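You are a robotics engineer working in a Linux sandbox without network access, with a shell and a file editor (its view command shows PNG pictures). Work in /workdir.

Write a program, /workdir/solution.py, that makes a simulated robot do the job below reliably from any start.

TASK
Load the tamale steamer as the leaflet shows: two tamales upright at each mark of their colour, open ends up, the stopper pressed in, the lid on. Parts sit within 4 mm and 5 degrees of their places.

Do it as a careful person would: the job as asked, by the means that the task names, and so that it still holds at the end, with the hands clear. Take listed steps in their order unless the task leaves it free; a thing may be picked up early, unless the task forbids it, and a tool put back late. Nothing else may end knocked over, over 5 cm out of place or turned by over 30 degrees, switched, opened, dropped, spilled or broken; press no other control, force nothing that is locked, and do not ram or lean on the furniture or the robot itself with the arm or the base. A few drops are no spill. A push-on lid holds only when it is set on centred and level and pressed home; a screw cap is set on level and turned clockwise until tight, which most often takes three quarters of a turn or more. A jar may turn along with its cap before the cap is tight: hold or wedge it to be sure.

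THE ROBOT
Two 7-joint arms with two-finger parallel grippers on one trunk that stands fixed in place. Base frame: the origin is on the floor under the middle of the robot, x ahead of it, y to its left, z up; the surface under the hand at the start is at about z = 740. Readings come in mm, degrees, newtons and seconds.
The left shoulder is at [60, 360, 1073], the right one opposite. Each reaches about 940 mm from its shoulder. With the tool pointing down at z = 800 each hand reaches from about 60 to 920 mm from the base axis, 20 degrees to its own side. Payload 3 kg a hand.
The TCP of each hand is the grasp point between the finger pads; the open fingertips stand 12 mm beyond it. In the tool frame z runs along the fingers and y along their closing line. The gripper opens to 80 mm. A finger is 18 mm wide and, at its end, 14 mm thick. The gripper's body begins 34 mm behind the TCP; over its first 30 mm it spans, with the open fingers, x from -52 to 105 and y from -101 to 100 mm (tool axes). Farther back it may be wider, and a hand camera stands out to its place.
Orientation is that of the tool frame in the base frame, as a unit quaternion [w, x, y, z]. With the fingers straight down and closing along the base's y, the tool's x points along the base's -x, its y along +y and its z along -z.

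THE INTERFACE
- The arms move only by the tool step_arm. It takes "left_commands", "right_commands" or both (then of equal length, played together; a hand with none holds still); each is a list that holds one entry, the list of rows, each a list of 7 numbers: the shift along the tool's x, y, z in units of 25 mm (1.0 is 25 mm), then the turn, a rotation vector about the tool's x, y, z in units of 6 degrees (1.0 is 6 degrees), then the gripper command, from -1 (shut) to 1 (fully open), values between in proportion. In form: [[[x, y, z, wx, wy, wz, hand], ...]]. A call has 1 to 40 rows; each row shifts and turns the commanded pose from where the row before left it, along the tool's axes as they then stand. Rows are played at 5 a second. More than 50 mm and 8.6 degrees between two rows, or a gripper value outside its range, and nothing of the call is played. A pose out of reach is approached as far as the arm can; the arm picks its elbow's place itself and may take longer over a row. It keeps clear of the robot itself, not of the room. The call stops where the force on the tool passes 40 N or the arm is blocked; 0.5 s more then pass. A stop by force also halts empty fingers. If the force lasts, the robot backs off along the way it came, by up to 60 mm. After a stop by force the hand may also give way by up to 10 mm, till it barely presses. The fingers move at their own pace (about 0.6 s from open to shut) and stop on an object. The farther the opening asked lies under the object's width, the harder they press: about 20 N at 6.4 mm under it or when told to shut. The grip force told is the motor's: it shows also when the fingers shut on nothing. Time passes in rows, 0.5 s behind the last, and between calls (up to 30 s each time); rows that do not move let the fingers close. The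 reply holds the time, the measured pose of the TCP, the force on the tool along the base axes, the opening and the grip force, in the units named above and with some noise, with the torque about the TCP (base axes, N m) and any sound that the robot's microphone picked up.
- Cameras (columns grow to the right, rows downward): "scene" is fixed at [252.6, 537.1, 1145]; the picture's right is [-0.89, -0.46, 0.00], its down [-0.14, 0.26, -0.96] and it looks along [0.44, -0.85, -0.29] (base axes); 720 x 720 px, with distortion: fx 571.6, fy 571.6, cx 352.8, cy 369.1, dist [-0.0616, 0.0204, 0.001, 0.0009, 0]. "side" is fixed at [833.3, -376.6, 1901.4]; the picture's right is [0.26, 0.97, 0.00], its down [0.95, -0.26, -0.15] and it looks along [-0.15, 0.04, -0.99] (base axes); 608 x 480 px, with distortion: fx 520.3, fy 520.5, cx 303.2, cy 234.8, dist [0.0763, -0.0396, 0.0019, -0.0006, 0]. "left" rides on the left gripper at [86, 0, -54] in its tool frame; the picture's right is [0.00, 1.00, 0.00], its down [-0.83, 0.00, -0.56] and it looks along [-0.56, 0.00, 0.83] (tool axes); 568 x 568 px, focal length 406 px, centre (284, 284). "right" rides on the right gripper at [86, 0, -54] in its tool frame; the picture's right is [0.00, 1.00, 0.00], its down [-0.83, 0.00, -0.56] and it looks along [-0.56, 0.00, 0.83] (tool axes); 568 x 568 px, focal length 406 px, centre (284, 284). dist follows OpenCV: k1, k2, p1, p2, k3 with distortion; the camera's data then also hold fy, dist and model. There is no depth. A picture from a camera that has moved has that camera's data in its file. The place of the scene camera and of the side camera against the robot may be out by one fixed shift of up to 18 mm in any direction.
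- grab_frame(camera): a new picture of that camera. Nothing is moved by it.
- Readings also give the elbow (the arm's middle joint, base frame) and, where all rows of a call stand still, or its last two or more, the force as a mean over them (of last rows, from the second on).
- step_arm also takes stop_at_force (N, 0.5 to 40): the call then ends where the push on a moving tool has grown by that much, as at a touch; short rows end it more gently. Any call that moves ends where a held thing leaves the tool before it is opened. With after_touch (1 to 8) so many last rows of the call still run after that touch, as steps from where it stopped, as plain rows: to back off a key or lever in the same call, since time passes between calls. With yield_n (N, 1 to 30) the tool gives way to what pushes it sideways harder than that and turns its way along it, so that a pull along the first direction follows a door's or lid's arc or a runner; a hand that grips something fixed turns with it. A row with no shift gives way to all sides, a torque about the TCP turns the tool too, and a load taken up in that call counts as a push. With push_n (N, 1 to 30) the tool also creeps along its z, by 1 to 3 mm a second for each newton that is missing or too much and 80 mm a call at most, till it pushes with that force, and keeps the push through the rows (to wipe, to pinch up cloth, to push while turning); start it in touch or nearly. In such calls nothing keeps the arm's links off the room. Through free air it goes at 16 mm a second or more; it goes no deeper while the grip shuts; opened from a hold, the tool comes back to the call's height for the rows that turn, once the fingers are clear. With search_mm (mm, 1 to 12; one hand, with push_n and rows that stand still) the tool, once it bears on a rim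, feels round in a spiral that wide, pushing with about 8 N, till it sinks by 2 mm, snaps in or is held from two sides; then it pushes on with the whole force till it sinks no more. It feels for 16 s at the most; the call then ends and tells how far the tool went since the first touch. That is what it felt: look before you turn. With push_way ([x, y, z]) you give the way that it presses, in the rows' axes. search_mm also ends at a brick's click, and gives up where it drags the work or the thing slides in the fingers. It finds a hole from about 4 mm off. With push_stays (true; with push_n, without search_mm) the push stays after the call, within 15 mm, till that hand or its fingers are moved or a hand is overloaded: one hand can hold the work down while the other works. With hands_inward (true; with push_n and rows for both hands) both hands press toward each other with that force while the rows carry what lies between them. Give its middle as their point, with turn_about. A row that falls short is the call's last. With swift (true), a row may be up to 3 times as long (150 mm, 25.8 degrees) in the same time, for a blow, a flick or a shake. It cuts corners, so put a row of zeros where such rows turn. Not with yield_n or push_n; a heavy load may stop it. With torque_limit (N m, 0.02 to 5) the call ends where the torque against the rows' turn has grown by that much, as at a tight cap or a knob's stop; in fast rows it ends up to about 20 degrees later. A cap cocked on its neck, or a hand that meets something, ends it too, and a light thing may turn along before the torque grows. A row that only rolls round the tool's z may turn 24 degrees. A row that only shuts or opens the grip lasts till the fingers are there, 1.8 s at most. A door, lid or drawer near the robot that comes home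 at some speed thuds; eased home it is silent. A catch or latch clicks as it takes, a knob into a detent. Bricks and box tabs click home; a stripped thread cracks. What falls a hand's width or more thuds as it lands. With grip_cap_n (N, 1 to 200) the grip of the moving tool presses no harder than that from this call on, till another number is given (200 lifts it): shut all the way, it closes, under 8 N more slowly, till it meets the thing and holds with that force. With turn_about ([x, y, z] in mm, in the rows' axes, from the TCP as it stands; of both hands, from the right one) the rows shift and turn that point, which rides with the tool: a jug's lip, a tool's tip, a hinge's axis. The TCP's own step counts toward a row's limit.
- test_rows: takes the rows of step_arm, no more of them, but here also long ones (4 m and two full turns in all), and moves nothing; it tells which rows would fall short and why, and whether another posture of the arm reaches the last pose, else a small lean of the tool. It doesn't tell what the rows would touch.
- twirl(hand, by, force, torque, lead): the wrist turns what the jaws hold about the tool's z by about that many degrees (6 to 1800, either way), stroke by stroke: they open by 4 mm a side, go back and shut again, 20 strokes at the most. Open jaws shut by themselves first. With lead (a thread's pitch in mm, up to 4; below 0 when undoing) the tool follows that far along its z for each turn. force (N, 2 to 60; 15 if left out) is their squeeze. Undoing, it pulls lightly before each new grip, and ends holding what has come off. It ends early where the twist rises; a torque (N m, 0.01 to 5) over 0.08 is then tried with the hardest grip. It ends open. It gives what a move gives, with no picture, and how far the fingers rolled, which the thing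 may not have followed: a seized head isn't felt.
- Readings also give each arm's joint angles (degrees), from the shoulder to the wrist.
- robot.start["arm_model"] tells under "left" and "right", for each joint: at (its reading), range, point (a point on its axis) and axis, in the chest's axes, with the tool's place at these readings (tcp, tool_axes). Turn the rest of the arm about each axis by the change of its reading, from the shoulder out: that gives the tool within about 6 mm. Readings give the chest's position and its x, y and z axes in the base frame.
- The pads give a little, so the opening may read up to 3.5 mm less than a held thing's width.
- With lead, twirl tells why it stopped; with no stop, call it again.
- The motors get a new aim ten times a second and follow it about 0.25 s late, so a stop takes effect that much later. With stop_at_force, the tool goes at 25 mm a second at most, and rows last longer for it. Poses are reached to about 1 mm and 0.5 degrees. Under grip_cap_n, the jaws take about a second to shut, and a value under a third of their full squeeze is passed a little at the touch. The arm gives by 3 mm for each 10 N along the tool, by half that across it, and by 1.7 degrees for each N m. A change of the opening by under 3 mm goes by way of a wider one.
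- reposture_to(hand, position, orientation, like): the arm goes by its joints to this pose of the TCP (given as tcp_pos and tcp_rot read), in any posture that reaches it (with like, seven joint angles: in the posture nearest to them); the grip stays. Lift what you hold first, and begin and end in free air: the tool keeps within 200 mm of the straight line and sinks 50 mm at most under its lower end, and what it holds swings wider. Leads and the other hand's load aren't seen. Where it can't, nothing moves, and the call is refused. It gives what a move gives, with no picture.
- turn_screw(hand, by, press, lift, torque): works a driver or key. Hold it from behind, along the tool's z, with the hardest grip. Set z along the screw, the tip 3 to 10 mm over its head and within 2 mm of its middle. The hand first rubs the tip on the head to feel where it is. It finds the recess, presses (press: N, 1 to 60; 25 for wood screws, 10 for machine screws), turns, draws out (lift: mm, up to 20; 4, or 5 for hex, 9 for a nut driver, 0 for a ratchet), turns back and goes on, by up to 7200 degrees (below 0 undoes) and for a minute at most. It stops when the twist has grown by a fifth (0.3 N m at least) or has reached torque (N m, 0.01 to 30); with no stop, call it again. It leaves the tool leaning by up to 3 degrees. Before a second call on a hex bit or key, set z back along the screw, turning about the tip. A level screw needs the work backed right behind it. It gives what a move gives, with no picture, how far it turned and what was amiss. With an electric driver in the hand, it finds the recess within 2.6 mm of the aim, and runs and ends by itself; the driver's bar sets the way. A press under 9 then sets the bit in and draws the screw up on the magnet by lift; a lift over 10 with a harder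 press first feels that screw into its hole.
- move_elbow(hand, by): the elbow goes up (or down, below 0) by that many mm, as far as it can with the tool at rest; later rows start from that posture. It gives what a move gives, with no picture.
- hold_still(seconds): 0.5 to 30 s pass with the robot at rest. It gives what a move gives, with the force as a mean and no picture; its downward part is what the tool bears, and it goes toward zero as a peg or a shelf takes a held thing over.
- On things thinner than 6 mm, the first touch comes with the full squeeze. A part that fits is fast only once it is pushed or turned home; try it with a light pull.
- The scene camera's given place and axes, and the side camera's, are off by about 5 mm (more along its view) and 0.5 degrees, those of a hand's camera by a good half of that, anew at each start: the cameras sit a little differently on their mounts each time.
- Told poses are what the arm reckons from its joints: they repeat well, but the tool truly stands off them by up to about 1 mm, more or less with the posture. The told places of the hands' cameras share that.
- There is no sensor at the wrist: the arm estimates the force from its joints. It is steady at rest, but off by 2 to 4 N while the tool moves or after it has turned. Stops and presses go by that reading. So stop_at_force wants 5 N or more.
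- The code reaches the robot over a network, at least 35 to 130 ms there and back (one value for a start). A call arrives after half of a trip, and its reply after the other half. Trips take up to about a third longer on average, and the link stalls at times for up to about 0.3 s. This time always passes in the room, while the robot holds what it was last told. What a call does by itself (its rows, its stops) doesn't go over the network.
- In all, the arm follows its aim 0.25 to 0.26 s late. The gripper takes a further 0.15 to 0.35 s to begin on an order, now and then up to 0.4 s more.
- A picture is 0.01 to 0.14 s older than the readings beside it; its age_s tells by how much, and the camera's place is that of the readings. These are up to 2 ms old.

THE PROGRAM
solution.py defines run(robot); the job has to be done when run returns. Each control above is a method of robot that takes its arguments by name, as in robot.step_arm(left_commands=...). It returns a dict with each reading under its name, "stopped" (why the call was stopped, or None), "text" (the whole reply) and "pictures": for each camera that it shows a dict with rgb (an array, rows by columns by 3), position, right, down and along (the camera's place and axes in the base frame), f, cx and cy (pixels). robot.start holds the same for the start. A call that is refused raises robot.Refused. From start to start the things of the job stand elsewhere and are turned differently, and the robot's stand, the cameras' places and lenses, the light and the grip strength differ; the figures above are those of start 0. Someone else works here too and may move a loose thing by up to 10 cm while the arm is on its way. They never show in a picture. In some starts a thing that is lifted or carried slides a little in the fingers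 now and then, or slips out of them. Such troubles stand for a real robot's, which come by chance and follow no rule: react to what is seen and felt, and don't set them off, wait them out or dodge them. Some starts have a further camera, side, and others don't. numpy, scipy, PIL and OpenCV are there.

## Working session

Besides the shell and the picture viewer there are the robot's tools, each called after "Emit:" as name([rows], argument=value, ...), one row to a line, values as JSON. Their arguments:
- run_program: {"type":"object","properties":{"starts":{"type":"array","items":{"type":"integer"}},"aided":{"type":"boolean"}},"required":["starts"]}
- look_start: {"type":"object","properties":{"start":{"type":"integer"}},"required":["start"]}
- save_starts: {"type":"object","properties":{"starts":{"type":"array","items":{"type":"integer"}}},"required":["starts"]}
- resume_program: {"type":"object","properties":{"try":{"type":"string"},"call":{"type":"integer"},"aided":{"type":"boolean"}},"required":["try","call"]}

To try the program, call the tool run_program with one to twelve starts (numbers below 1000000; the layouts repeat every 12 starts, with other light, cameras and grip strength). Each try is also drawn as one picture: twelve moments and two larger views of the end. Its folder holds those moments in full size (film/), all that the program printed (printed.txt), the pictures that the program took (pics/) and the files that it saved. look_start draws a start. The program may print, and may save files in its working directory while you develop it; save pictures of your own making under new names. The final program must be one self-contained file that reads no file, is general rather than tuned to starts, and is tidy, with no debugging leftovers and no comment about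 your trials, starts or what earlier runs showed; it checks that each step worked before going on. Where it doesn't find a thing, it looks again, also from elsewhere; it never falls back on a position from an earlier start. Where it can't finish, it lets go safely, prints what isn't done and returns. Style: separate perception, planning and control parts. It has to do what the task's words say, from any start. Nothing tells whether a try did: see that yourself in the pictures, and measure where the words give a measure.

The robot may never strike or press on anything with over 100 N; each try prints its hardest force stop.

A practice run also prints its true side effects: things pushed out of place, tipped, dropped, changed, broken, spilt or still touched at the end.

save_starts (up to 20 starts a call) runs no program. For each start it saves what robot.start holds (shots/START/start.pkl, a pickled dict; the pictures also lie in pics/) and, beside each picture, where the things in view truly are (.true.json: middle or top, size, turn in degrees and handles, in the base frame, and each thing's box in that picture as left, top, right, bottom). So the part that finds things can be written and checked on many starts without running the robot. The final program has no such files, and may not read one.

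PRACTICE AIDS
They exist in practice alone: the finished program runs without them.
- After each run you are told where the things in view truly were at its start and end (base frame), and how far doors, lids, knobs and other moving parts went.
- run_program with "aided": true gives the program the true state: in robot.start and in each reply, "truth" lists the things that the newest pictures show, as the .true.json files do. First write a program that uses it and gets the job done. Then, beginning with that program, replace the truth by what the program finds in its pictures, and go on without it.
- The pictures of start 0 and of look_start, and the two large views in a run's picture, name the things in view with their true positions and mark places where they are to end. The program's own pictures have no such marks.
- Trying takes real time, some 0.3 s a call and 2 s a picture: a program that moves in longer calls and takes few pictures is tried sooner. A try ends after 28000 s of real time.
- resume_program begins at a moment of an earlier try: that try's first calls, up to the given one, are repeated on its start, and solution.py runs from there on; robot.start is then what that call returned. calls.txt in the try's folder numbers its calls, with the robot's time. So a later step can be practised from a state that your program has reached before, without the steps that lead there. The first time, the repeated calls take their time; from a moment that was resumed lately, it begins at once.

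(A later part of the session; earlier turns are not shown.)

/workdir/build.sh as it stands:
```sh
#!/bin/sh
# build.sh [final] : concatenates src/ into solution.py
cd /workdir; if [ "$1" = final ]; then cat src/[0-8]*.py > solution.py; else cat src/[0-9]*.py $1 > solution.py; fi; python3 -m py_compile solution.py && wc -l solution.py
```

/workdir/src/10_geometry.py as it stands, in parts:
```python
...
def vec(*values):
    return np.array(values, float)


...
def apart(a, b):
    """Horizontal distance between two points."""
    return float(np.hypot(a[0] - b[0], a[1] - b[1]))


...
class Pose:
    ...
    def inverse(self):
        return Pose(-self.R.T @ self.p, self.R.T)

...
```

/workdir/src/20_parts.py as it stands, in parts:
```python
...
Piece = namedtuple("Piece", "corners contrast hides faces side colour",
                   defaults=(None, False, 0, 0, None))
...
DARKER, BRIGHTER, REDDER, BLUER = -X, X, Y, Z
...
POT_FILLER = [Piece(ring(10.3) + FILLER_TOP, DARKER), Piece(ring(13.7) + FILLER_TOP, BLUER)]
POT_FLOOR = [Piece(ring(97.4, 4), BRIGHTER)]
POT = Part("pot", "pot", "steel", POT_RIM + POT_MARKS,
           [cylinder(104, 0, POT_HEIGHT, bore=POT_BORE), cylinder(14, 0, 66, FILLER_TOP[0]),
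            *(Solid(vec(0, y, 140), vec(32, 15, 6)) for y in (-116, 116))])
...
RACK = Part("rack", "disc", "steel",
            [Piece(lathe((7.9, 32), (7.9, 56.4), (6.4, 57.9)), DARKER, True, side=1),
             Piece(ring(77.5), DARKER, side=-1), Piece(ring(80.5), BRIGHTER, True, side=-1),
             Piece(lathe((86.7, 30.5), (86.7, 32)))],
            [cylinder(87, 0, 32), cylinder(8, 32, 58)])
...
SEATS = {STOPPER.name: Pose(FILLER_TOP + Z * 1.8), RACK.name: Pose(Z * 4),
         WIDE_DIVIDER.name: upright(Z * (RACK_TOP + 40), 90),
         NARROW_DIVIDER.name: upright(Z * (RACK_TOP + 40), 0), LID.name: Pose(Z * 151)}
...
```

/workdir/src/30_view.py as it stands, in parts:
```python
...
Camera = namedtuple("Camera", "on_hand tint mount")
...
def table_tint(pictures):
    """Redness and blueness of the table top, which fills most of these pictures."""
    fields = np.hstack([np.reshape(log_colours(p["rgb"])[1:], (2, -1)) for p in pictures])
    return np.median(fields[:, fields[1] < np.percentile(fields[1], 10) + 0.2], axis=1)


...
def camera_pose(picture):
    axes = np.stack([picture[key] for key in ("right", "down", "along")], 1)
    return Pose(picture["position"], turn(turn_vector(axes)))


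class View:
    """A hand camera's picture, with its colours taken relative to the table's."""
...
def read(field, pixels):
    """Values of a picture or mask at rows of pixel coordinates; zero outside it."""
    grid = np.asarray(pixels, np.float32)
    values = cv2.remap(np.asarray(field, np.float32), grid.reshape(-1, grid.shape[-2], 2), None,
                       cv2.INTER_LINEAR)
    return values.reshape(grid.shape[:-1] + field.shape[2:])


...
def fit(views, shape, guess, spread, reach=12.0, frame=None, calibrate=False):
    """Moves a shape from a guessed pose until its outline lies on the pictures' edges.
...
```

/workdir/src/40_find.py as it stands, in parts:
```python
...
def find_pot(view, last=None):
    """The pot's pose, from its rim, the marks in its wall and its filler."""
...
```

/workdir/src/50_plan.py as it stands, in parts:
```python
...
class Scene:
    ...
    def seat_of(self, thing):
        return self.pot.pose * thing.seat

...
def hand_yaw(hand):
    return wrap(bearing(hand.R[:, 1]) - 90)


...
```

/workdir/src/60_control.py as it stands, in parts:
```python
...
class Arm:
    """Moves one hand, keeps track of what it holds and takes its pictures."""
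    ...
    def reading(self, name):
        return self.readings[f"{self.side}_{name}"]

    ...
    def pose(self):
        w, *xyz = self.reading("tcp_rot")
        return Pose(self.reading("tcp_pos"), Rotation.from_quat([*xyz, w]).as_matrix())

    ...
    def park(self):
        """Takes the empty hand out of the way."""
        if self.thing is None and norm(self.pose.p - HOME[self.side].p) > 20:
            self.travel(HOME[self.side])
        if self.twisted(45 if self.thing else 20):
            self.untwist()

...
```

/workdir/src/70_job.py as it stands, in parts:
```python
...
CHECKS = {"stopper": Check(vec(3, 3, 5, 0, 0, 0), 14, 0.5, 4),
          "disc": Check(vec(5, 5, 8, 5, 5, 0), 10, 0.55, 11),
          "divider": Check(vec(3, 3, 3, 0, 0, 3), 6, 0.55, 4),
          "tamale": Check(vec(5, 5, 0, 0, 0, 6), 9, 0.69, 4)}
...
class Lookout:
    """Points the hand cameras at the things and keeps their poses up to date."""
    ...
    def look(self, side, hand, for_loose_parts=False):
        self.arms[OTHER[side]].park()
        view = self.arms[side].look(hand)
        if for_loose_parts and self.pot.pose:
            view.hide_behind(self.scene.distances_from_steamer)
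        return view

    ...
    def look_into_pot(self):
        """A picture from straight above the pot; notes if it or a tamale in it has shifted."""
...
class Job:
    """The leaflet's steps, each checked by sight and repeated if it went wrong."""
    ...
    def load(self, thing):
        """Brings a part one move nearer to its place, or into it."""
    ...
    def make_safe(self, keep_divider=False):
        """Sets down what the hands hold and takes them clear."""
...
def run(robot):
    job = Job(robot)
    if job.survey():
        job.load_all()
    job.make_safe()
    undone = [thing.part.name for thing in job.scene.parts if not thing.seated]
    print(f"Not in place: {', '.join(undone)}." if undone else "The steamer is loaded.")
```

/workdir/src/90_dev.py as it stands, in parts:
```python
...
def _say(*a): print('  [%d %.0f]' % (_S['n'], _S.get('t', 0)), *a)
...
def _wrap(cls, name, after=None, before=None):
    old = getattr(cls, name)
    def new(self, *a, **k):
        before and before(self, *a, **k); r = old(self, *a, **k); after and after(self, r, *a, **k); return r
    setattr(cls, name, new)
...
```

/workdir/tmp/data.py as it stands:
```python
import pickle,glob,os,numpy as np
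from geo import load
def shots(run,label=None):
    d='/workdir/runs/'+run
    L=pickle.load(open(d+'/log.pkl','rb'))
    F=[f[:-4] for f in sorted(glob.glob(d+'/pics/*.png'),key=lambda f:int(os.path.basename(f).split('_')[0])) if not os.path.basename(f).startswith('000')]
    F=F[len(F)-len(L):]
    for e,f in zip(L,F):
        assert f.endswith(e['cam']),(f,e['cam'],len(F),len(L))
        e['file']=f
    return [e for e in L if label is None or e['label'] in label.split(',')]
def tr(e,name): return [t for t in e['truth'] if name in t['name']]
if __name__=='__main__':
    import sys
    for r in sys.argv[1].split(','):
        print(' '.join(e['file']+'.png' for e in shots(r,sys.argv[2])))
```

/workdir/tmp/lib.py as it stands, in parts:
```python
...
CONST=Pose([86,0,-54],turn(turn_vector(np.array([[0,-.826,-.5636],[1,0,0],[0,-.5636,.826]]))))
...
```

```bash
cd /workdir/tmp && cat > t30.py <<'E'
from lib import *
from multiprocessing import Pool
KN=[Piece(RACK.shape[0].corners,DARKER)]
def one(run):
    F=[f[:-4] for f in sorted(glob.glob(run+'/pics/*right.png'),key=lambda f:int(os.path.basename(f).split('_')[0]))]
    P=[load(f) for f in F[:40]]
    cam=Camera(CONST,table_tint(P[:1]),np.zeros(6))
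    def VV(p,cam): return View(p,cam,(camera_pose(p)*cam.on_hand.inverse()).p,80)
    Vs=[VV(p,cam) for p in P]
    pot=find_pot(Vs[2])
    W=Vs[4:7]
    f=fit(W,POT.shape+POT_FILLER+POT_FLOOR,pot,vec(30,30,2,0,0,30),12,calibrate=True)
    cam=cam._replace(mount=W[0].mount); pot=f.pose; out=[]
    for p in P[7:]:
        v=VV(p,cam)
        if abs(hand_yaw(v.hand)-120)<1.5 and 145<v.hand.tilt<155 and apart(v.eye.p,pot.p)<30 and v.eye.p[2]<1110:
            q=find_pot(v,pot)
            if not q: continue
            seat=q*SEATS['rack']
            a=fit([v],RACK.shape,seat,CHECKS['disc'].spread,10); b=fit([v],KN,seat,vec(5,5,0,0,0,0),8)
            out.append('all %s knob %s |%.1f|'%((a.pose.p-seat.p)[:2].round(1),(b.pose.p-seat.p)[:2].round(1),apart(b.pose.p,seat.p)))
            if len(out)==2: break
    return run[-13:]+' '+' ; '.join(out)
if __name__=='__main__':
    R=[r for a in sys.argv[1:] for r in sorted(glob.glob('../runs/%s*'%a))]
    for s in Pool(4).map(one,R): print(s)
E
python3 t30.py 044 046
```

```text
multiprocessing.pool.RemoteTraceback: 
"""
Traceback (most recent call last):
  File "/workdir/tmp/t30.py", line 12, in one
    f=fit(W,POT.shape+POT_FILLER+POT_FLOOR,pot,vec(30,30,2,0,0,30),12,calibrate=True)
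  File "/workdir/src/30_view.py", line 229, in fit
    frame = frame or Pose(guess.p)
                          ^^^^^^^
AttributeError: 'NoneType' object has no attribute 'p'
"""

The above exception was the direct cause of the following exception:

Traceback (most recent call last):
  File "/workdir/tmp/t30.py", line 26, in <module>
    for s in Pool(4).map(one,R): print(s)
             ~~~~~~~~~~~^^^^^^^
AttributeError: 'NoneType' object has no attribute 'p'
```

```bash
cd /workdir/tmp && python3 - <<'E'
s=open('t30.py').read()
s=s.replace("    pot=find_pot(Vs[2])\n    W=Vs[4:7]\n","    i=next(i for i in range(3,20) if abs(hand_yaw(Vs[i].hand)-160)<2 and abs(hand_yaw(Vs[i+1].hand)-80)<2)\n    W=Vs[i:i+3]; pot=find_pot(Vs[2]) or find_pot(W[0]) or find_pot(W[1])\n")
open('t30.py','w').write(s)
E
python3 t30.py 044 046
```

```text
multiprocessing.pool.RemoteTraceback: 
"""
Traceback (most recent call last):
  File "/workdir/tmp/t30.py", line 12, in one
    f=fit(W,POT.shape+POT_FILLER+POT_FLOOR,pot,vec(30,30,2,0,0,30),12,calibrate=True)
  File "/workdir/src/30_view.py", line 229, in fit
    frame = frame or Pose(guess.p)
                          ^^^^^^^
AttributeError: 'NoneType' object has no attribute 'p'
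"""

The above exception was the direct cause of the following exception:

Traceback (most recent call last):
  File "/workdir/tmp/t30.py", line 26, in <module>
    for s in Pool(4).map(one,R): print(s)
             ~~~~~~~~~~~^^^^^^^
AttributeError: 'NoneType' object has no attribute 'p'
```

```bash
cd /workdir/tmp && cat > t31.py <<'E'
from lib import *
run='../runs/046_start6022'
F=[f[:-4] for f in sorted(glob.glob(run+'/pics/*right.png'),key=lambda f:int(os.path.basename(f).split('_')[0]))]
P=[load(f) for f in F[:16]]
print(json.load(open(F[1]+'.json')))
cam=Camera(CONST,table_tint(P[:1]),np.zeros(6))
for f,p in zip(F,P):
    v=View(p,cam,(camera_pose(p)*cam.on_hand.inverse()).p,80); q=find_pot(v); print(f[-9:],v.hand.p,round(hand_yaw(v.hand)),round(v.hand.tilt),q and q.p)
E
python3 t31.py
```

```text
{'position': [429.9, -560.5, 1132.1], 'right': [-0.0022, 1.0, -0.0003], 'down': [0.8277, 0.0019, 0.5613], 'along': [0.5613, 0.0009, -0.8277], 'f': 406.1, 'cx': 284.0, 'cy': 284.0, 'age_s': 0.026}
000_right [ 442.66 -488.76 1064.19] 0 180 None
010_right [ 515.75 -560.33 1077.85] 0 180 None
012_right [ 639.85 -249.85 1098.96] 0 180 [ 763.01 -238.27  740.58]
015_right [ 430.08 -151.26 1098.6 ] 0 180 [ 762.88 -237.33  740.73]
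018_right [ 785.14 -247.92 1024.05] 160 180 [ 767.08 -243.33  740.2 ]
020_right [ 762.76 -260.25 1024.4 ] 80 180 [ 763.17 -242.78  740.01]
023_right [ 715.68 -239.94 1024.09] 0 180 [ 762.88 -238.63  739.97]
025_right [ 585.59 -172.95  878.83] -25 180 None
027_right [ 583.48 -178.03  879.47] 15 180 None
037_right [ 631.16 -240.38  832.27] 0 146 None
044_right [ 594.45 -240.32  846.62] 0 145 None
047_right [387.95 -91.92 978.27] -25 180 None
049_right [ 398.54 -149.01  977.2 ] 45 180 None
060_right [ 764.81 -240.19  979.54] 55 180 None
072_right [ 741.37 -199.51 1004.75] 120 150 [ 765.04 -242.61  741.28]
090_right [ 538.26 -138.22 1080.53] 58 160 None
```

```bash
cd /workdir/tmp && python3 - <<'E'
s=open('t30.py').read()
s=s.replace("if __name__","def safe(r):\n    try: return one(r)\n    except Exception as e: return r[-13:]+' '+repr(e)+str(len(glob.glob(r+'/pics/*right.png')))\nif __name__").replace("map(one","map(safe")
open('t30.py','w').write(s)
E
python3 t30.py 044 046
```

```text
/044_start300 all [ 0.4 -0.3] knob [ 0.  -0.3] |0.3| ; all [ 0.5 -0.1] knob [ 0.  -0.7] |0.7|
/044_start301 all [0.3 0.4] knob [-1.3 -0.1] |1.3| ; all [0.4 0.4] knob [-1.3 -0.1] |1.3|
/044_start302 all [0.  0.1] knob [-0.5 -0.7] |0.8| ; all [0.1 0.2] knob [-0.5 -0.9] |1.0|
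/044_start303 all [-0.2  0.3] knob [ 0.3 -0.5] |0.6| ; all [-0.2  0.4] knob [ 0.3 -0.7] |0.7|
/044_start304 all [ 0.6 -0.1] knob [-1.  -0.5] |1.1| ; all [ 0.7 -0.1] knob [-1.  -0.4] |1.0|
/044_start305 all [0.8 0. ] knob [-1.6 -0.1] |1.6| ; all [0.8 0.1] knob [-1.6 -0.1] |1.6|
/044_start306 all [ 0.6 -0.5] knob [-1.8  0.5] |1.9| ; all [ 0.7 -0.3] knob [-1.8  0.5] |1.8|
/044_start307 all [0.1 0.2] knob [-1.7  0.1] |1.7| ; all [0.1 0. ] knob [-1.5 -0. ] |1.5|
/044_start308 all [ 0.2 -1.5] knob [-0.2  1.1] |1.1| ; all [ 0.4 -1.5] knob [-0.2  1.2] |1.2|
/044_start309 all [-0.2  0. ] knob [-1.3 -0.1] |1.3| ; all [-0.2  0.1] knob [-1.3  0.2] |1.3|
/044_start310 all [ 0.3 -0.4] knob [-0.6 -0.6] |0.8| ; all [ 0.5 -0.2] knob [-0.6 -0.6] |0.8|
/044_start311 all [-0.1 -0.1] knob [-0.2  1.1] |1.1| ; all [ 0.  -0.3] knob [-0.2  1.1] |1.1|
046_start5012 all [ 0.1 -0.3] knob [-0.3 -0.5] |0.6| ; all [ 0.2 -0.4] knob [-0.3 -0.6] |0.7|
046_start5113 all [-0.3 -0.2] knob [-1.2 -2.1] |2.4| ; all [-0.1 -0.2] knob [-1.1 -1.8] |2.1|
046_start5214 AttributeError("'NoneType' object has no attribute 'p'")91
046_start5315 all [ 0.  -0.1] knob [-2.1  0.5] |2.2| ; all [0.  0.3] knob [-2.   0.5] |2.1|
046_start5416 all [ 0.  -0.1] knob [-0.5  0.2] |0.5| ; all [-0.1  0.1] knob [-0.5  0.3] |0.5|
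046_start5517 all [-0.1 -0.1] knob [-0.1  1.5] |1.5| ; all [-0.1  0.1] knob [-0.1  1.5] |1.5|
046_start5618 all [ 0.1 -0. ] knob [-0.5 -0.4] |0.7| ; all [ 0.2 -1.6] knob [-0.5 -0.5] |0.7|
046_start5719 all [-0.1  0.1] knob [ 0.3 -0.2] |0.4| ; all [0.1 0.2] knob [ 0.  -0.2] |0.2|
046_start5820 all [0.3 0.4] knob [-1.1 -0.8] |1.3| ; all [0.5 0.5] knob [-1.1 -0.8] |1.3|
046_start5921 all [ 0.1 -0.3] knob [-0.9 -0.5] |1.0| ; all [ 0.3 -0.2] knob [-0.9 -0.6] |1.1|
046_start6022 all [-0.6  0.5] knob [-4.7  1.1] |4.8| ; all [-0.7  0.4] knob [-4.5  1.1] |4.6|
046_start6123 AttributeError("'NoneType' object has no attribute 'p'")93
```

```bash
cd /workdir && cat src/50_plan.py
```

```text
# ======================================================================================
# Planning
# ======================================================================================

OTHER = {"left": "right", "right": "left"}
HOME = {"left": Pose((420, 380, 1100), DOWN), "right": Pose((420, -400, 1100), DOWN)}
# The highest that a route goes, and the y beyond which the table is someone else's.
CEILING, LEFT_BOUND = 1130, 340
SEARCH_POSES = {
    "left": [Pose((620, 290, 1050), tool_axes(-70)), Pose((600, 60, 1060), tool_axes(-10)),
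             Pose((430, 200, 1100), DOWN), Pose((720, 180, 1060), tool_axes(-120))],
    "right": [Pose((515, -560, 1080), DOWN), Pose((640, -250, 1100), DOWN),
              Pose((430, -150, 1100), DOWN), Pose((420, -520, 1100), tool_axes(0, -10)),
              Pose((700, -20, 1060), tool_axes(20)), Pose((760, -440, 1060), tool_axes(40))]}
# Places on the table where a part may be set down to be gripped anew, the handiest first.
STAGING = sorted((vec(x, y, TABLE) for x in (440, 500, 560) for y in range(-300, 101, 80)),
                 key=lambda spot: apart(spot, (500, -70)))

# Where a divider changes hands and where the right hand takes it: one that the left hand holds
# by its end, and one that it has picked up flat.
DIVIDER_END_GRIP = Pose((-78, 0, 26), tool_axes(0, 28))
END_HANDOVER = upright(vec(590, -10, 940), -50), Pose((16, 0, 37), tool_axes(180))
FLAT_HANDOVER = upright(vec(580, -20, 930), -10).turned(X * 50), Pose((-74, 0, 37), tool_axes(0))
PLATE_WIDTHS = (0.5, 3)
# Height, opening and finger gaps for a grip on a knob; depth and radius for one on a skirt.
KNOB_GRIPS = {RACK.name: (57, 46, (12, 18)), LID.name: (46, 56, (27, 35))}
SKIRT_GRIPS = {RACK.name: (6, 79), LID.name: (-2.5, 92)}
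# An upturned rack or lid changes hands on edge at this place, its knob toward the right hand.
DISC_HANDOVER = Pose((520, 20, 960), tool_axes(-90, 90))

# widths: the finger gaps that show a hold; probe: how much lower the tips feel for the table;
# slack: how closely the fingers pass the thing itself.
Grasp = namedtuple("Grasp", "hand opening widths probe slack", defaults=(0, np.inf))
# One way onward for a part: a hand, its possible grasps, and the tilt at which to set the part
# down again, or READY if it can then be loaded.
Move = namedtuple("Move", "side grasps tilt")
READY, AS_HELD = "ready", "as held"


class Thing:
    """A part on the table, in a hand or in the pot; pose is None while it isn't found."""

    def __init__(self, part):
        self.part, self.pose, self.seat = part, None, part and SEATS.get(part.name)
        self.seated = self.snapped = False
        self.troubles = self.moves = 0

    @property
    def skin(self):
        """Points on its surface, in its own frame."""
        rings = [ring(solid.round, side * solid.half[2], 24) + solid.centre
                 for solid in self.part.solids if solid.round == solid.half[0] for side in (-1, 1)]
        return np.vstack(rings or [piece.corners for piece in self.part.shape[-1:]])

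    def distances(self, points, hollow=False):
        """Signed distance of each point from it."""
        local, nearest = self.pose.inverse().apply(points), np.inf
        for solid in self.part.solids:
            x, y, z = (abs(local - solid.centre) - solid.half).T
            sideways = past_corner(x + solid.round, y + solid.round) - solid.round
            if hollow and solid.bore:
                sideways = np.maximum(sideways, solid.bore - solid.round - sideways)
            nearest = np.minimum(nearest, past_corner(sideways, z))
        return nearest


class Scene:
    """The steamer's parts in the leaflet's order, and what else stands on the table."""

    def __init__(self):
        self.parts = list(map(Thing, [STOPPER, RACK, WIDE_DIVIDER, NARROW_DIVIDER,
                                      *[GREEN_TAMALE] * 4, *[CORN_TAMALE] * 4, LID]))
        self.stopper, self.rack, self.wide, self.narrow, *self.tamales, self.lid = self.parts
        self.pot, self.holder, self.leaflet, self.tray = map(Thing, (POT, HOLDER, LEAFLET, None))
        self.things = [self.pot, self.holder, self.leaflet, self.tray, *self.parts]

    def twins(self, thing):
        return [other for other in self.parts if other.part is thing.part and other is not thing]

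    def seat_of(self, thing):
        return self.pot.pose * thing.seat

    def over_pot(self, pose, margin=0.0):
        return bool(self.pot.pose and pose and apart(pose.p, self.pot.pose.p) < POT_BORE + margin)

    def distances_from_each(self, points, ignore=None, hollow=False):
        """Distance of each point from each thing; unless hollow, the pot counts as full."""
        found = [thing.distances(points, hollow) for thing in self.things
                 if thing.pose and thing is not ignore and (hollow or not thing.seated)]
        return np.array(found + [np.full(len(points), np.inf)])

    def distances(self, points, ignore=None, hollow=False):
        return self.distances_from_each(points, ignore, hollow).min(axis=0)

    def could_be(self, thing, pose):
        """Rules out poses through the rack, off this part of the table, or on edge with no support."""
        if self.rack.seated and self.over_pot(pose) and pose.apply(thing.skin)[:, 2].min() < TABLE + 15:
            return False
        if thing.part.kind == "divider" and pose.tilt < 55 and self.holder.pose:
            return apart(pose.p, self.holder.pose.p) < 150 or self.over_pot(pose, 80)
        return pose.p[1] < LEFT_BOUND

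    def could_rest(self, thing, pose):
        """Whether at this pose a thing would touch something without sinking into it."""
        skin = pose.apply(thing.skin)
        gap = min(self.distances(skin, thing, hollow=True).min(), skin[:, 2].min() - TABLE)
        return abs(gap) < 14 and self.could_be(thing, pose)

    def distances_from_steamer(self, points):
        return np.min([t.distances(points, True) for t in self.things if t.seated or t is self.pot], axis=0)

    def tamales_beside(self, thing):
        """The tamales that stand in their places close to a thing, the nearest first."""
        gaps = {other: thing.distances(other.pose.p) for other in self.tamales if other.seated}
        return sorted((other for other in gaps if gaps[other] < 45), key=gaps.get)

    def amiss(self, besides=None):
        """The parts that lie in or on the pot, but not in their places."""
        return [thing for thing in self.parts
                if thing is not besides and not thing.seated and self.over_pot(thing.pose, 10)]

    def next_part(self):
        """What lies amiss in the pot, from the top down; else what the leaflet asks for next."""
        waiting = [thing for thing in self.parts if not thing.seated]
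        if self.amiss():
            return max(self.amiss(), key=lambda thing: (-(thing.troubles // 3), thing.pose.p[2]))
        return min((thing for thing in waiting if thing.part is waiting[0].part), default=None,
                   key=lambda thing: (thing.troubles // 4, thing.seat is None,
                                      apart(thing.pose.p, STAGING[0]) if thing.pose else np.inf))


def hand_yaw(hand):
    return wrap(bearing(hand.R[:, 1]) - 90)


class ArmModel:
    """One arm's kinematics, to tell which poses it reaches with joint travel to spare."""

    def __init__(self, start, side):
        model = start["arm_model"][side]
        chest = Pose(start["chest position"], np.transpose(start["chest axes"]))
        self.points = chest.apply(model["point"])
        self.axes = np.array([unit(chest.R @ axis) for axis in model["axis"]])
        self.tool = chest * Pose(model["tcp"], np.transpose(model["tool_axes"]))
        self.angles = vec(*model["at"])
        self.low, self.high = np.transpose(model["range"]) + vec(5, -5)[:, None]
        self.low[2:4], self.high[2:4] = (-45, 36), (45, 158)
        self.shoulder = self.points[0]

    def forward(self, angles):
        motion, points, axes = Pose(np.zeros(3)), [], []
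        turns = turn(self.axes * (angles - self.angles)[:, None])
        for point, axis, R in zip(self.points, self.axes, turns):
            points.append(motion.apply(point))
            axes.append(motion.R @ axis)
            motion = motion * Pose(point - R @ point, R)
        return motion * self.tool, np.array(points), np.array(axes)

    def yaw_in_range(self, hand):
        """The hand's yaw, counted so that it lies within the last joint's travel."""
        sense = -np.sign(self.axes[6] @ self.tool.R[:, 2])
        middle = bearing(hand.p - self.shoulder) + sense * (self.low[6] + self.high[6]) / 2
        return middle + wrap(hand_yaw(hand) - middle)

    def solve(self, hand):
        """Elbow-up joint angles and joint positions for a hand pose, or None."""
        azimuth = bearing(hand.p - self.shoulder)
        roll = (azimuth - self.yaw_in_range(hand)) * np.sign(self.axes[6] @ self.tool.R[:, 2])
        angles = vec(azimuth * np.sign(self.axes[0, 2]), 15, 0, 120, 0, 45, roll)
        for _ in range(25):
            tool, points, axes = self.forward(angles)
            error = np.concatenate([(hand.p - tool.p) / 300, np.radians(turn_vector(hand.R @ tool.R.T))])
            if norm(error) < 0.003:
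                return angles, points
            slopes = np.hstack([np.cross(axes, tool.p - points) / 300, axes])
            step = np.degrees(slopes @ np.linalg.solve(slopes.T @ slopes + 0.002 * np.eye(6), error))
            angles = np.clip(angles + step / max(1, abs(step).max() / 25), self.low, self.high)
        return None


class Planner:
    """Chooses hand poses and routes for one arm among the known things."""

    def __init__(self, model, scene, other_home):
        self.model, self.scene, self.other_home = model, scene, other_home
        self.failed = []

    def clearances(self, hand, gap, thing=None, grip=None):
        """The hand's clearance from each thing but this one; with a grip, the held thing's too."""
        points = hand.apply(np.vstack([PALM, *on_both_fingers(FINGER, gap)]))
        above_table = points[:, 2].min() > TABLE + 1.5
        if grip:
            points = np.vstack([points, (hand * grip).apply(thing.skin)])
        return np.where(above_table, self.scene.distances_from_each(points, thing).min(1), -np.inf)

    def room(self, hand, gap, thing=None, grip=None):
        return self.clearances(hand, gap, thing, grip).min()

    def room_from_above(self, grasp, thing):
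        """Clearance on the way down to a grasp of this thing; the fingers' counts threefold."""
        heights, pot = vec(0, 15, 30, 45, 75)[:, None, None] * Z, self.scene.pot
        palm, fingers = ((grasp.hand.apply(points) + heights).reshape(-1, 3)
                         for points in (PALM, np.vstack(on_both_fingers(FINGER, grasp.opening))))
        if (min(palm[:, 2].min(), fingers[:, 2].min()) < TABLE + 1.5
                or pot.distances(fingers, hollow=True).min() < 0 or pot.distances(palm).min() < -1):
            return -np.inf
        distances = partial(self.scene.distances, ignore=thing, hollow=True)
        return min(distances(palm).min(), 3 * distances(fingers).min(), 3 * grasp.slack)

    def reaches(self, hand, thing):
        """Whether the arm gets there clear of all but this thing, even if its elbow swings."""
        solution = self.model.solve(hand)
        if solution is None:
            return False
        elbow, wrist, last = solution[1][[3, 5, 6]]
        spine = np.vstack([np.linspace(elbow, wrist, 6), np.linspace(last, hand.apply(Z * -240), 6)])
        swung = last + turn(np.outer((-20, 20), hand.R[:, 2])) @ (wrist - last)
        room = self.scene.distances(np.vstack([spine, swung]), thing).min()
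        return (min(room, spine[:, 2].min() - TABLE) > 58
                and min(apart(point, self.other_home) for point in spine) > 215)

    def usable(self, thing, hands, rooms, least, ample):
        """Indices of the usable hand poses: those with ample room in their order, then tighter ones."""
        rooms = np.minimum(rooms, ample)
        return (index for index in np.argsort(-rooms, kind="stable")
                if rooms[index] >= least and self.reaches(hands[index], thing))

    def viewpoint(self, thing, target, distance, yaws):
        """A hand pose that shows the target from nearly overhead, if it can with nothing between."""
        pitches = (12, 0, 25) if self.scene.over_pot(thing.pose) else (0, 15, 30)
        for margin, pitch, farther, yaw in product((20, -np.inf), pitches, (0, 90), yaws):
            hand = aim_camera(target, distance + farther, tool_axes(yaw, pitch), 8)
            sight = np.linspace(target, hand.apply(CAMERA), 16)[5:]
            if (self.scene.distances(sight, thing, hollow=True).min() > margin
                    and self.room(hand, 80) > 20 and self.reaches(hand, thing)):
                return hand
        return None

    def grasp(self, thing, candidates, least=3):
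        """The best of these grasps, leaving out those that have failed twice."""
        fresh = [grasp for grasp in candidates
                 if sum(alike(grasp.hand, failed, 4, 7) for failed in self.failed) < 2]
        rooms = [self.room_from_above(grasp, thing) for grasp in fresh]
        usable = self.usable(thing, [grasp.hand for grasp in fresh], rooms, least, 12)
        return next((fresh[i] for i in usable), None)

    def resting_places(self, thing, grip, tilt, yaws):
        """Hand poses that rest the held thing on free spots, its axis at the given tilt."""
        hands = []
        for spot, yaw in product(STAGING, yaws):
            R = tool_axes(yaw) if tilt is AS_HELD else attitude(grip, tilt, yaw)
            lowest = (Pose(np.zeros(3), R) * grip).apply(thing.skin)[:, 2].min()
            hands.append(Pose(at_height(spot - R @ grip.p, TABLE + max(-lowest, 14)), R))
        rooms = [self.room(hand, 80, thing, grip) for hand in hands]
        return (hands[i] for i in self.usable(thing, hands, rooms, 15, 45))

    def line(self, start, goal):
        """Poses along a straight line, turning the way that the wrist can."""
        yaws = [self.model.yaw_in_range(hand) for hand in (start, goal)]
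        first, last = (turn(Z * -yaw) @ hand.R for yaw, hand in zip(yaws, (start, goal)))
        lean = turn_vector(first.T @ last)
        count = max(norm(goal.p - start.p) / 38, np.hypot(yaws[1] - yaws[0], norm(lean)) / 7.5)
        return [Pose(start.p + (goal.p - start.p) * t,
                     turn(Z * np.interp(t, (0, 1), yaws)) @ first @ turn(lean * t))
                for t in np.linspace(0, 1, int(count) + 2)[1:]]

    def way_out(self, start, clearances):
        """The nearest pose beside the start with nothing overhead, such as a handle of the pot."""
        least = np.minimum(clearances(start) - 2, 8)
        for shift in (0, *ring(30.0, count=12), *ring(60.0, count=12)):
            aside = start + shift
            way = [start + shift / 2] + [aside + Z * up for up in range(0, 160, 12)]
            if all(all(clearances(hand) >= least) for hand in way) and self.model.solve(aside):
                return aside
        return start

    def route(self, start, goal, gap, thing=None, grip=None):
        """The lowest clear way, straight or round the robot's side of the pot; else the clearest."""
        clearances = partial(self.clearances, gap=gap, thing=thing, grip=grip)
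        start = self.way_out(start, clearances) if thing else start
        margins = np.clip(np.minimum(clearances(start), clearances(goal)) - 2, 14, 25)
        routes = []
        for height in (*np.arange(min(start.p[2], goal.p[2]), CEILING, 35), CEILING):
            up, over = (hand.at_height(max(hand.p[2], height)) for hand in (start, goal))
            direct = self.line(up, over)
            middle = direct[len(direct) // 2]
            front = middle + X * min(0, 500 - middle.p[0])
            for way in (direct, self.line(up, front) + self.line(front, over)):
                spare = min((clearances(hand) - margins).min() for hand in (up, *way))
                routes.append((spare, [start, up, *way, goal]))
                if spare >= 0:
                    return routes[-1][1]
        return surest(routes)[1]


def aim_camera(target, distance, R, above=0.0):
    """Hand pose with the target at this distance, that many degrees above the picture's middle."""
    sight = turn(Y * (above - 34.3)) @ Z
    return Pose(target - R @ (CAMERA + sight * distance), R)


def attitude(grip, tilt, yaw):
    """Hand orientation at this yaw that brings a held thing's axis to the given tilt."""
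    axis = DOWN @ grip.R[:, 2]
    forward = np.degrees(np.arctan2(axis[0], axis[2]))
    return tool_axes(yaw, min((wrap(forward - side * tilt) for side in (1, -1)), key=abs))


def around(yaw, step=20):
    """All headings, those nearest to yaw first."""
    return [yaw + offset for offset in sorted(range(-180, 180, step), key=abs)]


def resting_yaws(side, grip, tilt):
    """Hand yaws at which to set a thing down so that the next grasp comes easily."""
    if side == "left":
        return (-60, -40, -80, -110, -20)
    if tilt == 90:
        backward = 180 * ((DOWN @ grip.R[:, 2])[0] < 0)
        return [along + backward for along in (60, 40, 80, 20, 100, 0)]
    return (155, 135, 115, 95, 60, 20)


def viewing_yaws(thing):
    """Hand yaws for two close looks at a thing, the second near that of its grasp."""
    pose = thing.pose
    if thing.part.kind == "divider" and pose.tilt < 55:
        return wrap(pose.yaw, 180) + vec(80, 35) * (1 if thing.part is WIDE_DIVIDER else -1)
    if thing.part.kind != "tamale":
        return -25, 45
    return (bearing(pose.R[:, 2]) if nearest_rest(pose) == 90 else pose.yaw) + vec(-80, 0)


def nearer_hand_first(thing):
    to_the_left = thing.pose.p[1] > 80 if thing.pose else thing.part.kind == "divider"
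    return ("left", "right") if to_the_left else ("right", "left")


def nearest_rest(pose):
    """The tilt of a part that stands, lies or stands on its head, whichever it is nearest to."""
    return 0 if pose.tilt < 35 else 90 if pose.tilt < 145 else 180


def grasps_at(point, yaws, pitches, opening, widths, probe=0):
    return [Grasp(Pose(point, tool_axes(yaw, pitch)), opening, widths, probe)
            for pitch, yaw in product(pitches, yaws)]


def square_to(pose, grasps):
    """Grasps that were laid out for an upright part, leaning as this part does."""
    lean = turn(unit(np.cross(Z, pose.R[:, 2])) * pose.tilt)
    return [grasp._replace(hand=Pose(grasp.hand.p, lean @ grasp.hand.R)) for grasp in grasps]


def end_grasps(thing, widths):
    """Grasps of a standing tamale's upper end from all sides, opened no wider than need be."""
    standing = thing.pose.turned(X * nearest_rest(thing.pose))
    end = standing.apply(thing.skin[thing.skin[:, 2] > 30])
    middle = at_height(end.mean(0), standing.apply(Z * 51)[2])
    for swing, ahead, aside in product(around(0, 10), (0, 3, -3, 6, -6, 9, -9), (0, 2, -2)):
        hand = Pose(middle, tool_axes(standing.yaw + swing)) * Pose((ahead, aside, 0))
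        slack = 4 - abs(aside) - abs(wrap(swing, 90)) / 30 - max(abs(ahead) - 6, 0) / 3
        yield Grasp(hand, np.ptp(end @ hand.R[:, 1]) + 7, widths, slack=slack)


def tamale_moves(thing):
    """A tamale is laid in the open, stood up by a leaning hand, then taken by its open end."""
    pose, narrow, either = thing.pose, (27, 34), (27, 46)
    along, rest = bearing(pose.R[:, 2]), nearest_rest(pose)
    if rest == 0:
        grasps = grasps_at(pose.apply(Z * 50), (pose.yaw, pose.yaw + 180), (0,), 52, narrow)
        yield Move("right", square_to(pose, grasps), READY)
    elif rest == 180:
        yield Move("right", grasps_at(pose.apply(Z * -10), around(pose.yaw, 90), (50,), 62, either), 90)
    elif abs(pose.tilt - 90) < 4 and min(apart(pose.p, spot) for spot in STAGING) < 50:
        yield Move("right", grasps_at(pose.apply(Z * 10) + Z * 2, (along,), (-40,), 60, either), 0)
    if rest != 90:
        yield Move("right", list(end_grasps(thing, either)), rest)
    for opening, height in ((54, 7), (47, 7), (47, 16)) if 8 < pose.tilt < 172 else ():
        choices = product((0, 18, -18, 36, -36), (0, 14, -14, 28, -28, 40, -40, 48, -48))
        yield Move("right", [grasp for pitch, shift in choices for grasp in grasps_at(
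            pose.apply(Z * shift) + Z * height, (along, along + 180), (pitch,), opening, either)
            if thing.distances(grasp.hand.apply(PALM)).min() > 3], rest)


def stopper_moves(thing):
    """The hand must lean to stay off the pot, and grip high for its tips to clear the filler."""
    pose, cap, plug = thing.pose, (23, 29), (17, 29)
    if nearest_rest(pose) == 0:
        yield Move("right", grasps_at(pose.p + Z * 15.5, around(40), (35,), 46, cap), READY)
        yield Move("right", grasps_at(pose.p + Z * 11, around(40), (0, 18), 42, cap), 0)
    elif nearest_rest(pose) == 180:
        yield Move("right", grasps_at(pose.p + Z * 12, around(60), (36,), 46, plug), 96)
        yield Move("right", grasps_at(pose.p + Z * 11, around(40), (0, 18), 42, plug), 180)
    else:
        point, along = pose.apply(Z * 8) + Z * 3, bearing(pose.R[:, 2])
        yield Move("right", grasps_at(point + heading(along) * 6, (along,), (-46,), 46, cap), READY)
        yield Move("right", grasps_at(point, (along, along + 180), (0, 18, -18), 42, cap), 90)


def disc_moves(thing):
    """The right hand loads the rack or the lid by its knob; upside down it is taken by its skirt."""
    pose = thing.pose
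    if pose.tilt < 90:
        height, opening, widths = KNOB_GRIPS[thing.part.name]
        top, offsets = pose * Pose(Z * height), [0]
        ways = ("right", (0,), READY), ("left", (30, 15, -30), 0), ("right", (30, -30), 0)
    else:
        depth, radius = SKIRT_GRIPS[thing.part.name]
        top, offsets = (pose * Pose(Z * depth)).turned(X * 180), [radius, -radius]
        opening, widths = 15, (0.5, 6)
        ways = ("left", (0,), READY), ("right", (0, 30, -30), 180), ("left", (30, -30), 180)
    for side, pitches, tilt in ways:
        yaws = around(45 if side == "right" else -25)
        grasps = square_to(top, grasps_at(top.p, yaws, pitches, opening, widths))
        yield Move(side, [grasp._replace(hand=grasp.hand * Pose(Y * offset))
                          for grasp, offset in product(grasps, offsets)
                          if abs(grasp.hand.R[2, 1]) < 0.45], tilt)


def divider_moves(thing):
    """A standing divider is taken by its end, a flat one between its notch and its top edge."""
    pose = thing.pose
    if pose.tilt < 55:
        for end in sorted((pose, pose.turned(Z * 180)), key=lambda end: -end.R[0, 0]):
            yield Move("left", [Grasp(end * DIVIDER_END_GRIP, 24, PLATE_WIDTHS)], READY)
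        yield Move("right", [Grasp(pose * Pose((x, 0, z), tool_axes(yaw)), 24, PLATE_WIDTHS)
                             for z, x, yaw in product((37, 48), (16, 60, -60), (0, 180))], READY)
    elif abs(pose.R[2, 1]) > 0.85:
        face = Pose(pose.apply(Z * 14.5), pose.R).turned(X * -90 * np.sign(pose.R[2, 1]))
        grasps = [Grasp(face * Pose(Z * 14, tool_axes(yaw)), 62, (47, 53), 6) for yaw in (0, 180)]
        yield from (Move("left", grasps, READY), Move("right", grasps, AS_HELD))


MOVES = {"stopper": stopper_moves, "disc": disc_moves, "divider": divider_moves, "tamale": tamale_moves}


def choose_move(planners, thing):
    """The best move and grasp for a thing; failing any with room, one that brushes its neighbours."""
    for least, move in product((3, -9), MOVES[thing.part.kind](thing)):
        grasp = planners[move.side].grasp(thing, move.grasps, least)
        if grasp:
            return move, grasp
    return None, None


def can_be_taken(planners, thing, pose, moves):
    """Whether one of a thing's first few moves would have a grasp if it were at this pose."""
    before, thing.pose = thing.pose, pose
    free = any(planners[move.side].grasp(thing, move.grasps[:3])
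               for move in islice(MOVES[thing.part.kind](thing), moves))
    thing.pose = before
    return free


def choose_resting_places(planners, side, thing, grip, tilt):
    """Hand poses for setting a thing down, first those from which its best move can follow."""
    def places(tilt):
        return planners[side].resting_places(thing, grip, tilt, resting_yaws(side, grip, tilt))

    ways = [180 * (grip.R[2, 2] > 0)] if thing.part.kind == "disc" else [tilt, 90, AS_HELD]
    yield from (hand for hand in places(ways[0]) if can_be_taken(planners, thing, hand * grip, 1))
    for way in ways:
        yield from places(way)


def pressing_grasps(thing, way):
    """Poses from which shut fingertips feel for the top of a thing, to draw it this way."""
    column = thing.pose.p + way * 76 * (thing.part.kind == "disc") + np.outer(np.arange(80, -40, -1), Z)
    top = column[np.argmax(thing.distances(column) < 0.5)]
    yaws = [bearing(-way) + swing for swing in (0, -15, 15, -35, 35, -90, 90)]
    return grasps_at(top + Z * 28, yaws, (30, 38, 15, 0, 48), 0, None, probe=24)


def choose_drag(planners, scene, thing):
    """The hand, its pose and the shortest shift that frees a thing; else a shift into the open."""
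    start, skin = thing.pose, thing.pose.apply(thing.skin)
    least = min(8, scene.distances(skin, thing).min() - 1)
    ways = [heading(yaw) for yaw in around(bearing(STAGING[0] - start.p), 10)]
    shifts = [way * length for length, way in product((18, 35, 60, 100), ways)
              if all(scene.distances(skin + way * length * t, thing).min() >= least for t in (0.2, 0.5, 1))]
    freeing = (shift for shift in shifts if can_be_taken(planners, thing, start + shift * 0.6, 3))
    for shift in chain(freeing, sorted(shifts, key=lambda shift: -shift @ ways[0])):
        for side, planner in planners.items():
            stroke = np.linspace(-14 * Z, shift + unit(shift) * 25 - 14 * Z, 4)
            grasp = planner.grasp(thing, [
                grasp for grasp in pressing_grasps(thing, unit(shift))
                if all(planner.room(grasp.hand + step, 0, thing) > 2 for step in stroke)])
            if grasp:
                return side, grasp, shift
    return None, None, None


def seating_pose(seat, grip, yaw):
    """Hand pose at about this yaw that holds a gripped part upright with its origin at the seat."""
    return upright(seat, yaw - hand_yaw(grip.inverse())) * grip.inverse()


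def tamale_seats(diagonals):
    """The two places at each of these marks, in the pot's frame."""
    return [upright(np.zeros(3), diagonal) * Pose(TAMALE_SEAT * vec(1, side, 1))
            for diagonal in diagonals for side in (1, -1)]


def with_finger_room(seat):
    """A tamale's place, shifted slightly away from its neighbour's."""
    return seat * Pose(Y * 1.3 * np.sign(seat.p @ seat.R[:, 1]))
```

```bash
cd /workdir && grep -n "\.top\b" src/*.py; cat tmp/ed.py; cat > tmp/x_rack.py <<'E'

# rack-only experiment
_KN=[Piece(RACK.shape[0].corners,DARKER)]
def _tr(name):
    return [(t['centre'], t['tilt']) for t in _S['truth'] or [] if name in t['name']]
_rel = Arm.release
def _rel2(arm, c):
    if arm.thing and arm.thing.part is RACK:
        j=_S['job']; v=arm.look(); _say('pre-release', arm.pose.p, 'tilt %.1f'%(180-arm.pose.tilt), 'believed', arm.thing.pose.p, 'true', _tr('steaming rack'), 'F', arm.reading('ft_force'), 'pot', j.scene.pot.pose.p)
    _rel(arm, c)
Arm.release=_rel2
_wrap(Lookout, 'measure_grip', lambda j, r, arm, views, *a, **k: _say('GRIP', _vs(arm.thing), arm.grip.p))
def _la(j):
    t=j.scene.rack
    for _ in range(4):
        try:
            t.moves+=1; j.load(t)
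        except j.mishaps as e: print(e); t.troubles+=1; j.make_safe()
        if t.seated: break
    v=j.lookout.look_into_pot(); seat=j.scene.seat_of(t)
    b=fit([v],_KN,seat,vec(5,5,0,0,0,0),8); _say('KNOB',(b.pose.p-seat.p)[:2],'seat',seat.p,_tr('steaming rack'))
Job.load_all=_la
Lookout.find_dividers=lambda s:s.arms['left'].park()
E
./build.sh tmp/x_rack.py
```

```text
src/40_find.py:221:    middle, *edges = (np.median(view.sample(view.light, pose.apply(part.top[0].corners * vec(size, size, 1))))
src/40_find.py:245:        outside = [view.without(pose.apply(part.top[0].corners)) if shows_filling else view for view in views]
src/40_find.py:308:    return part._replace(kind="top", colour=None, shape=part.top)
src/70_job.py:110:        if part.top and self.scene.over_pot(thing.pose, radius):
src/70_job.py:120:        deep = thing.part.top and self.scene.over_pot(pose) and pose.tilt < 40 and pose.p[2] < TABLE + 100
src/70_job.py:232:        found = best_fit(fit([view], thing.part.top or thing.part.shape, guess, check.spread, check.reach)
import glob
def sub(old,new,count=1):
    hits=[f for f in sorted(glob.glob('/workdir/src/*.py')) if old in open(f).read()]
    assert len(hits)==1,(hits,old[:70])
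    s=open(hits[0]).read(); assert count==0 or s.count(old)==count,(s.count(old),old[:70]); open(hits[0],'w').write(s.replace(old,new))
def redef(name,new,indent=''):
    import re
    pat=re.compile(r'^'+indent+r'def '+name+r'\(.*?(?=^\n+(?:'+('    |' if indent else '')+r')\S|^\n*\Z)',re.S|re.M)
    hits=[f for f in sorted(glob.glob('/workdir/src/[0-8]*.py')) if pat.search(open(f).read())]
    assert len(hits)==1,(hits,name)
    s=open(hits[0]).read(); assert len(pat.findall(s))==1,name
    open(hits[0],'w').write(pat.sub(lambda m:new.strip('\n')+'\n' if new.strip() else '',s))
2217 solution.py
```

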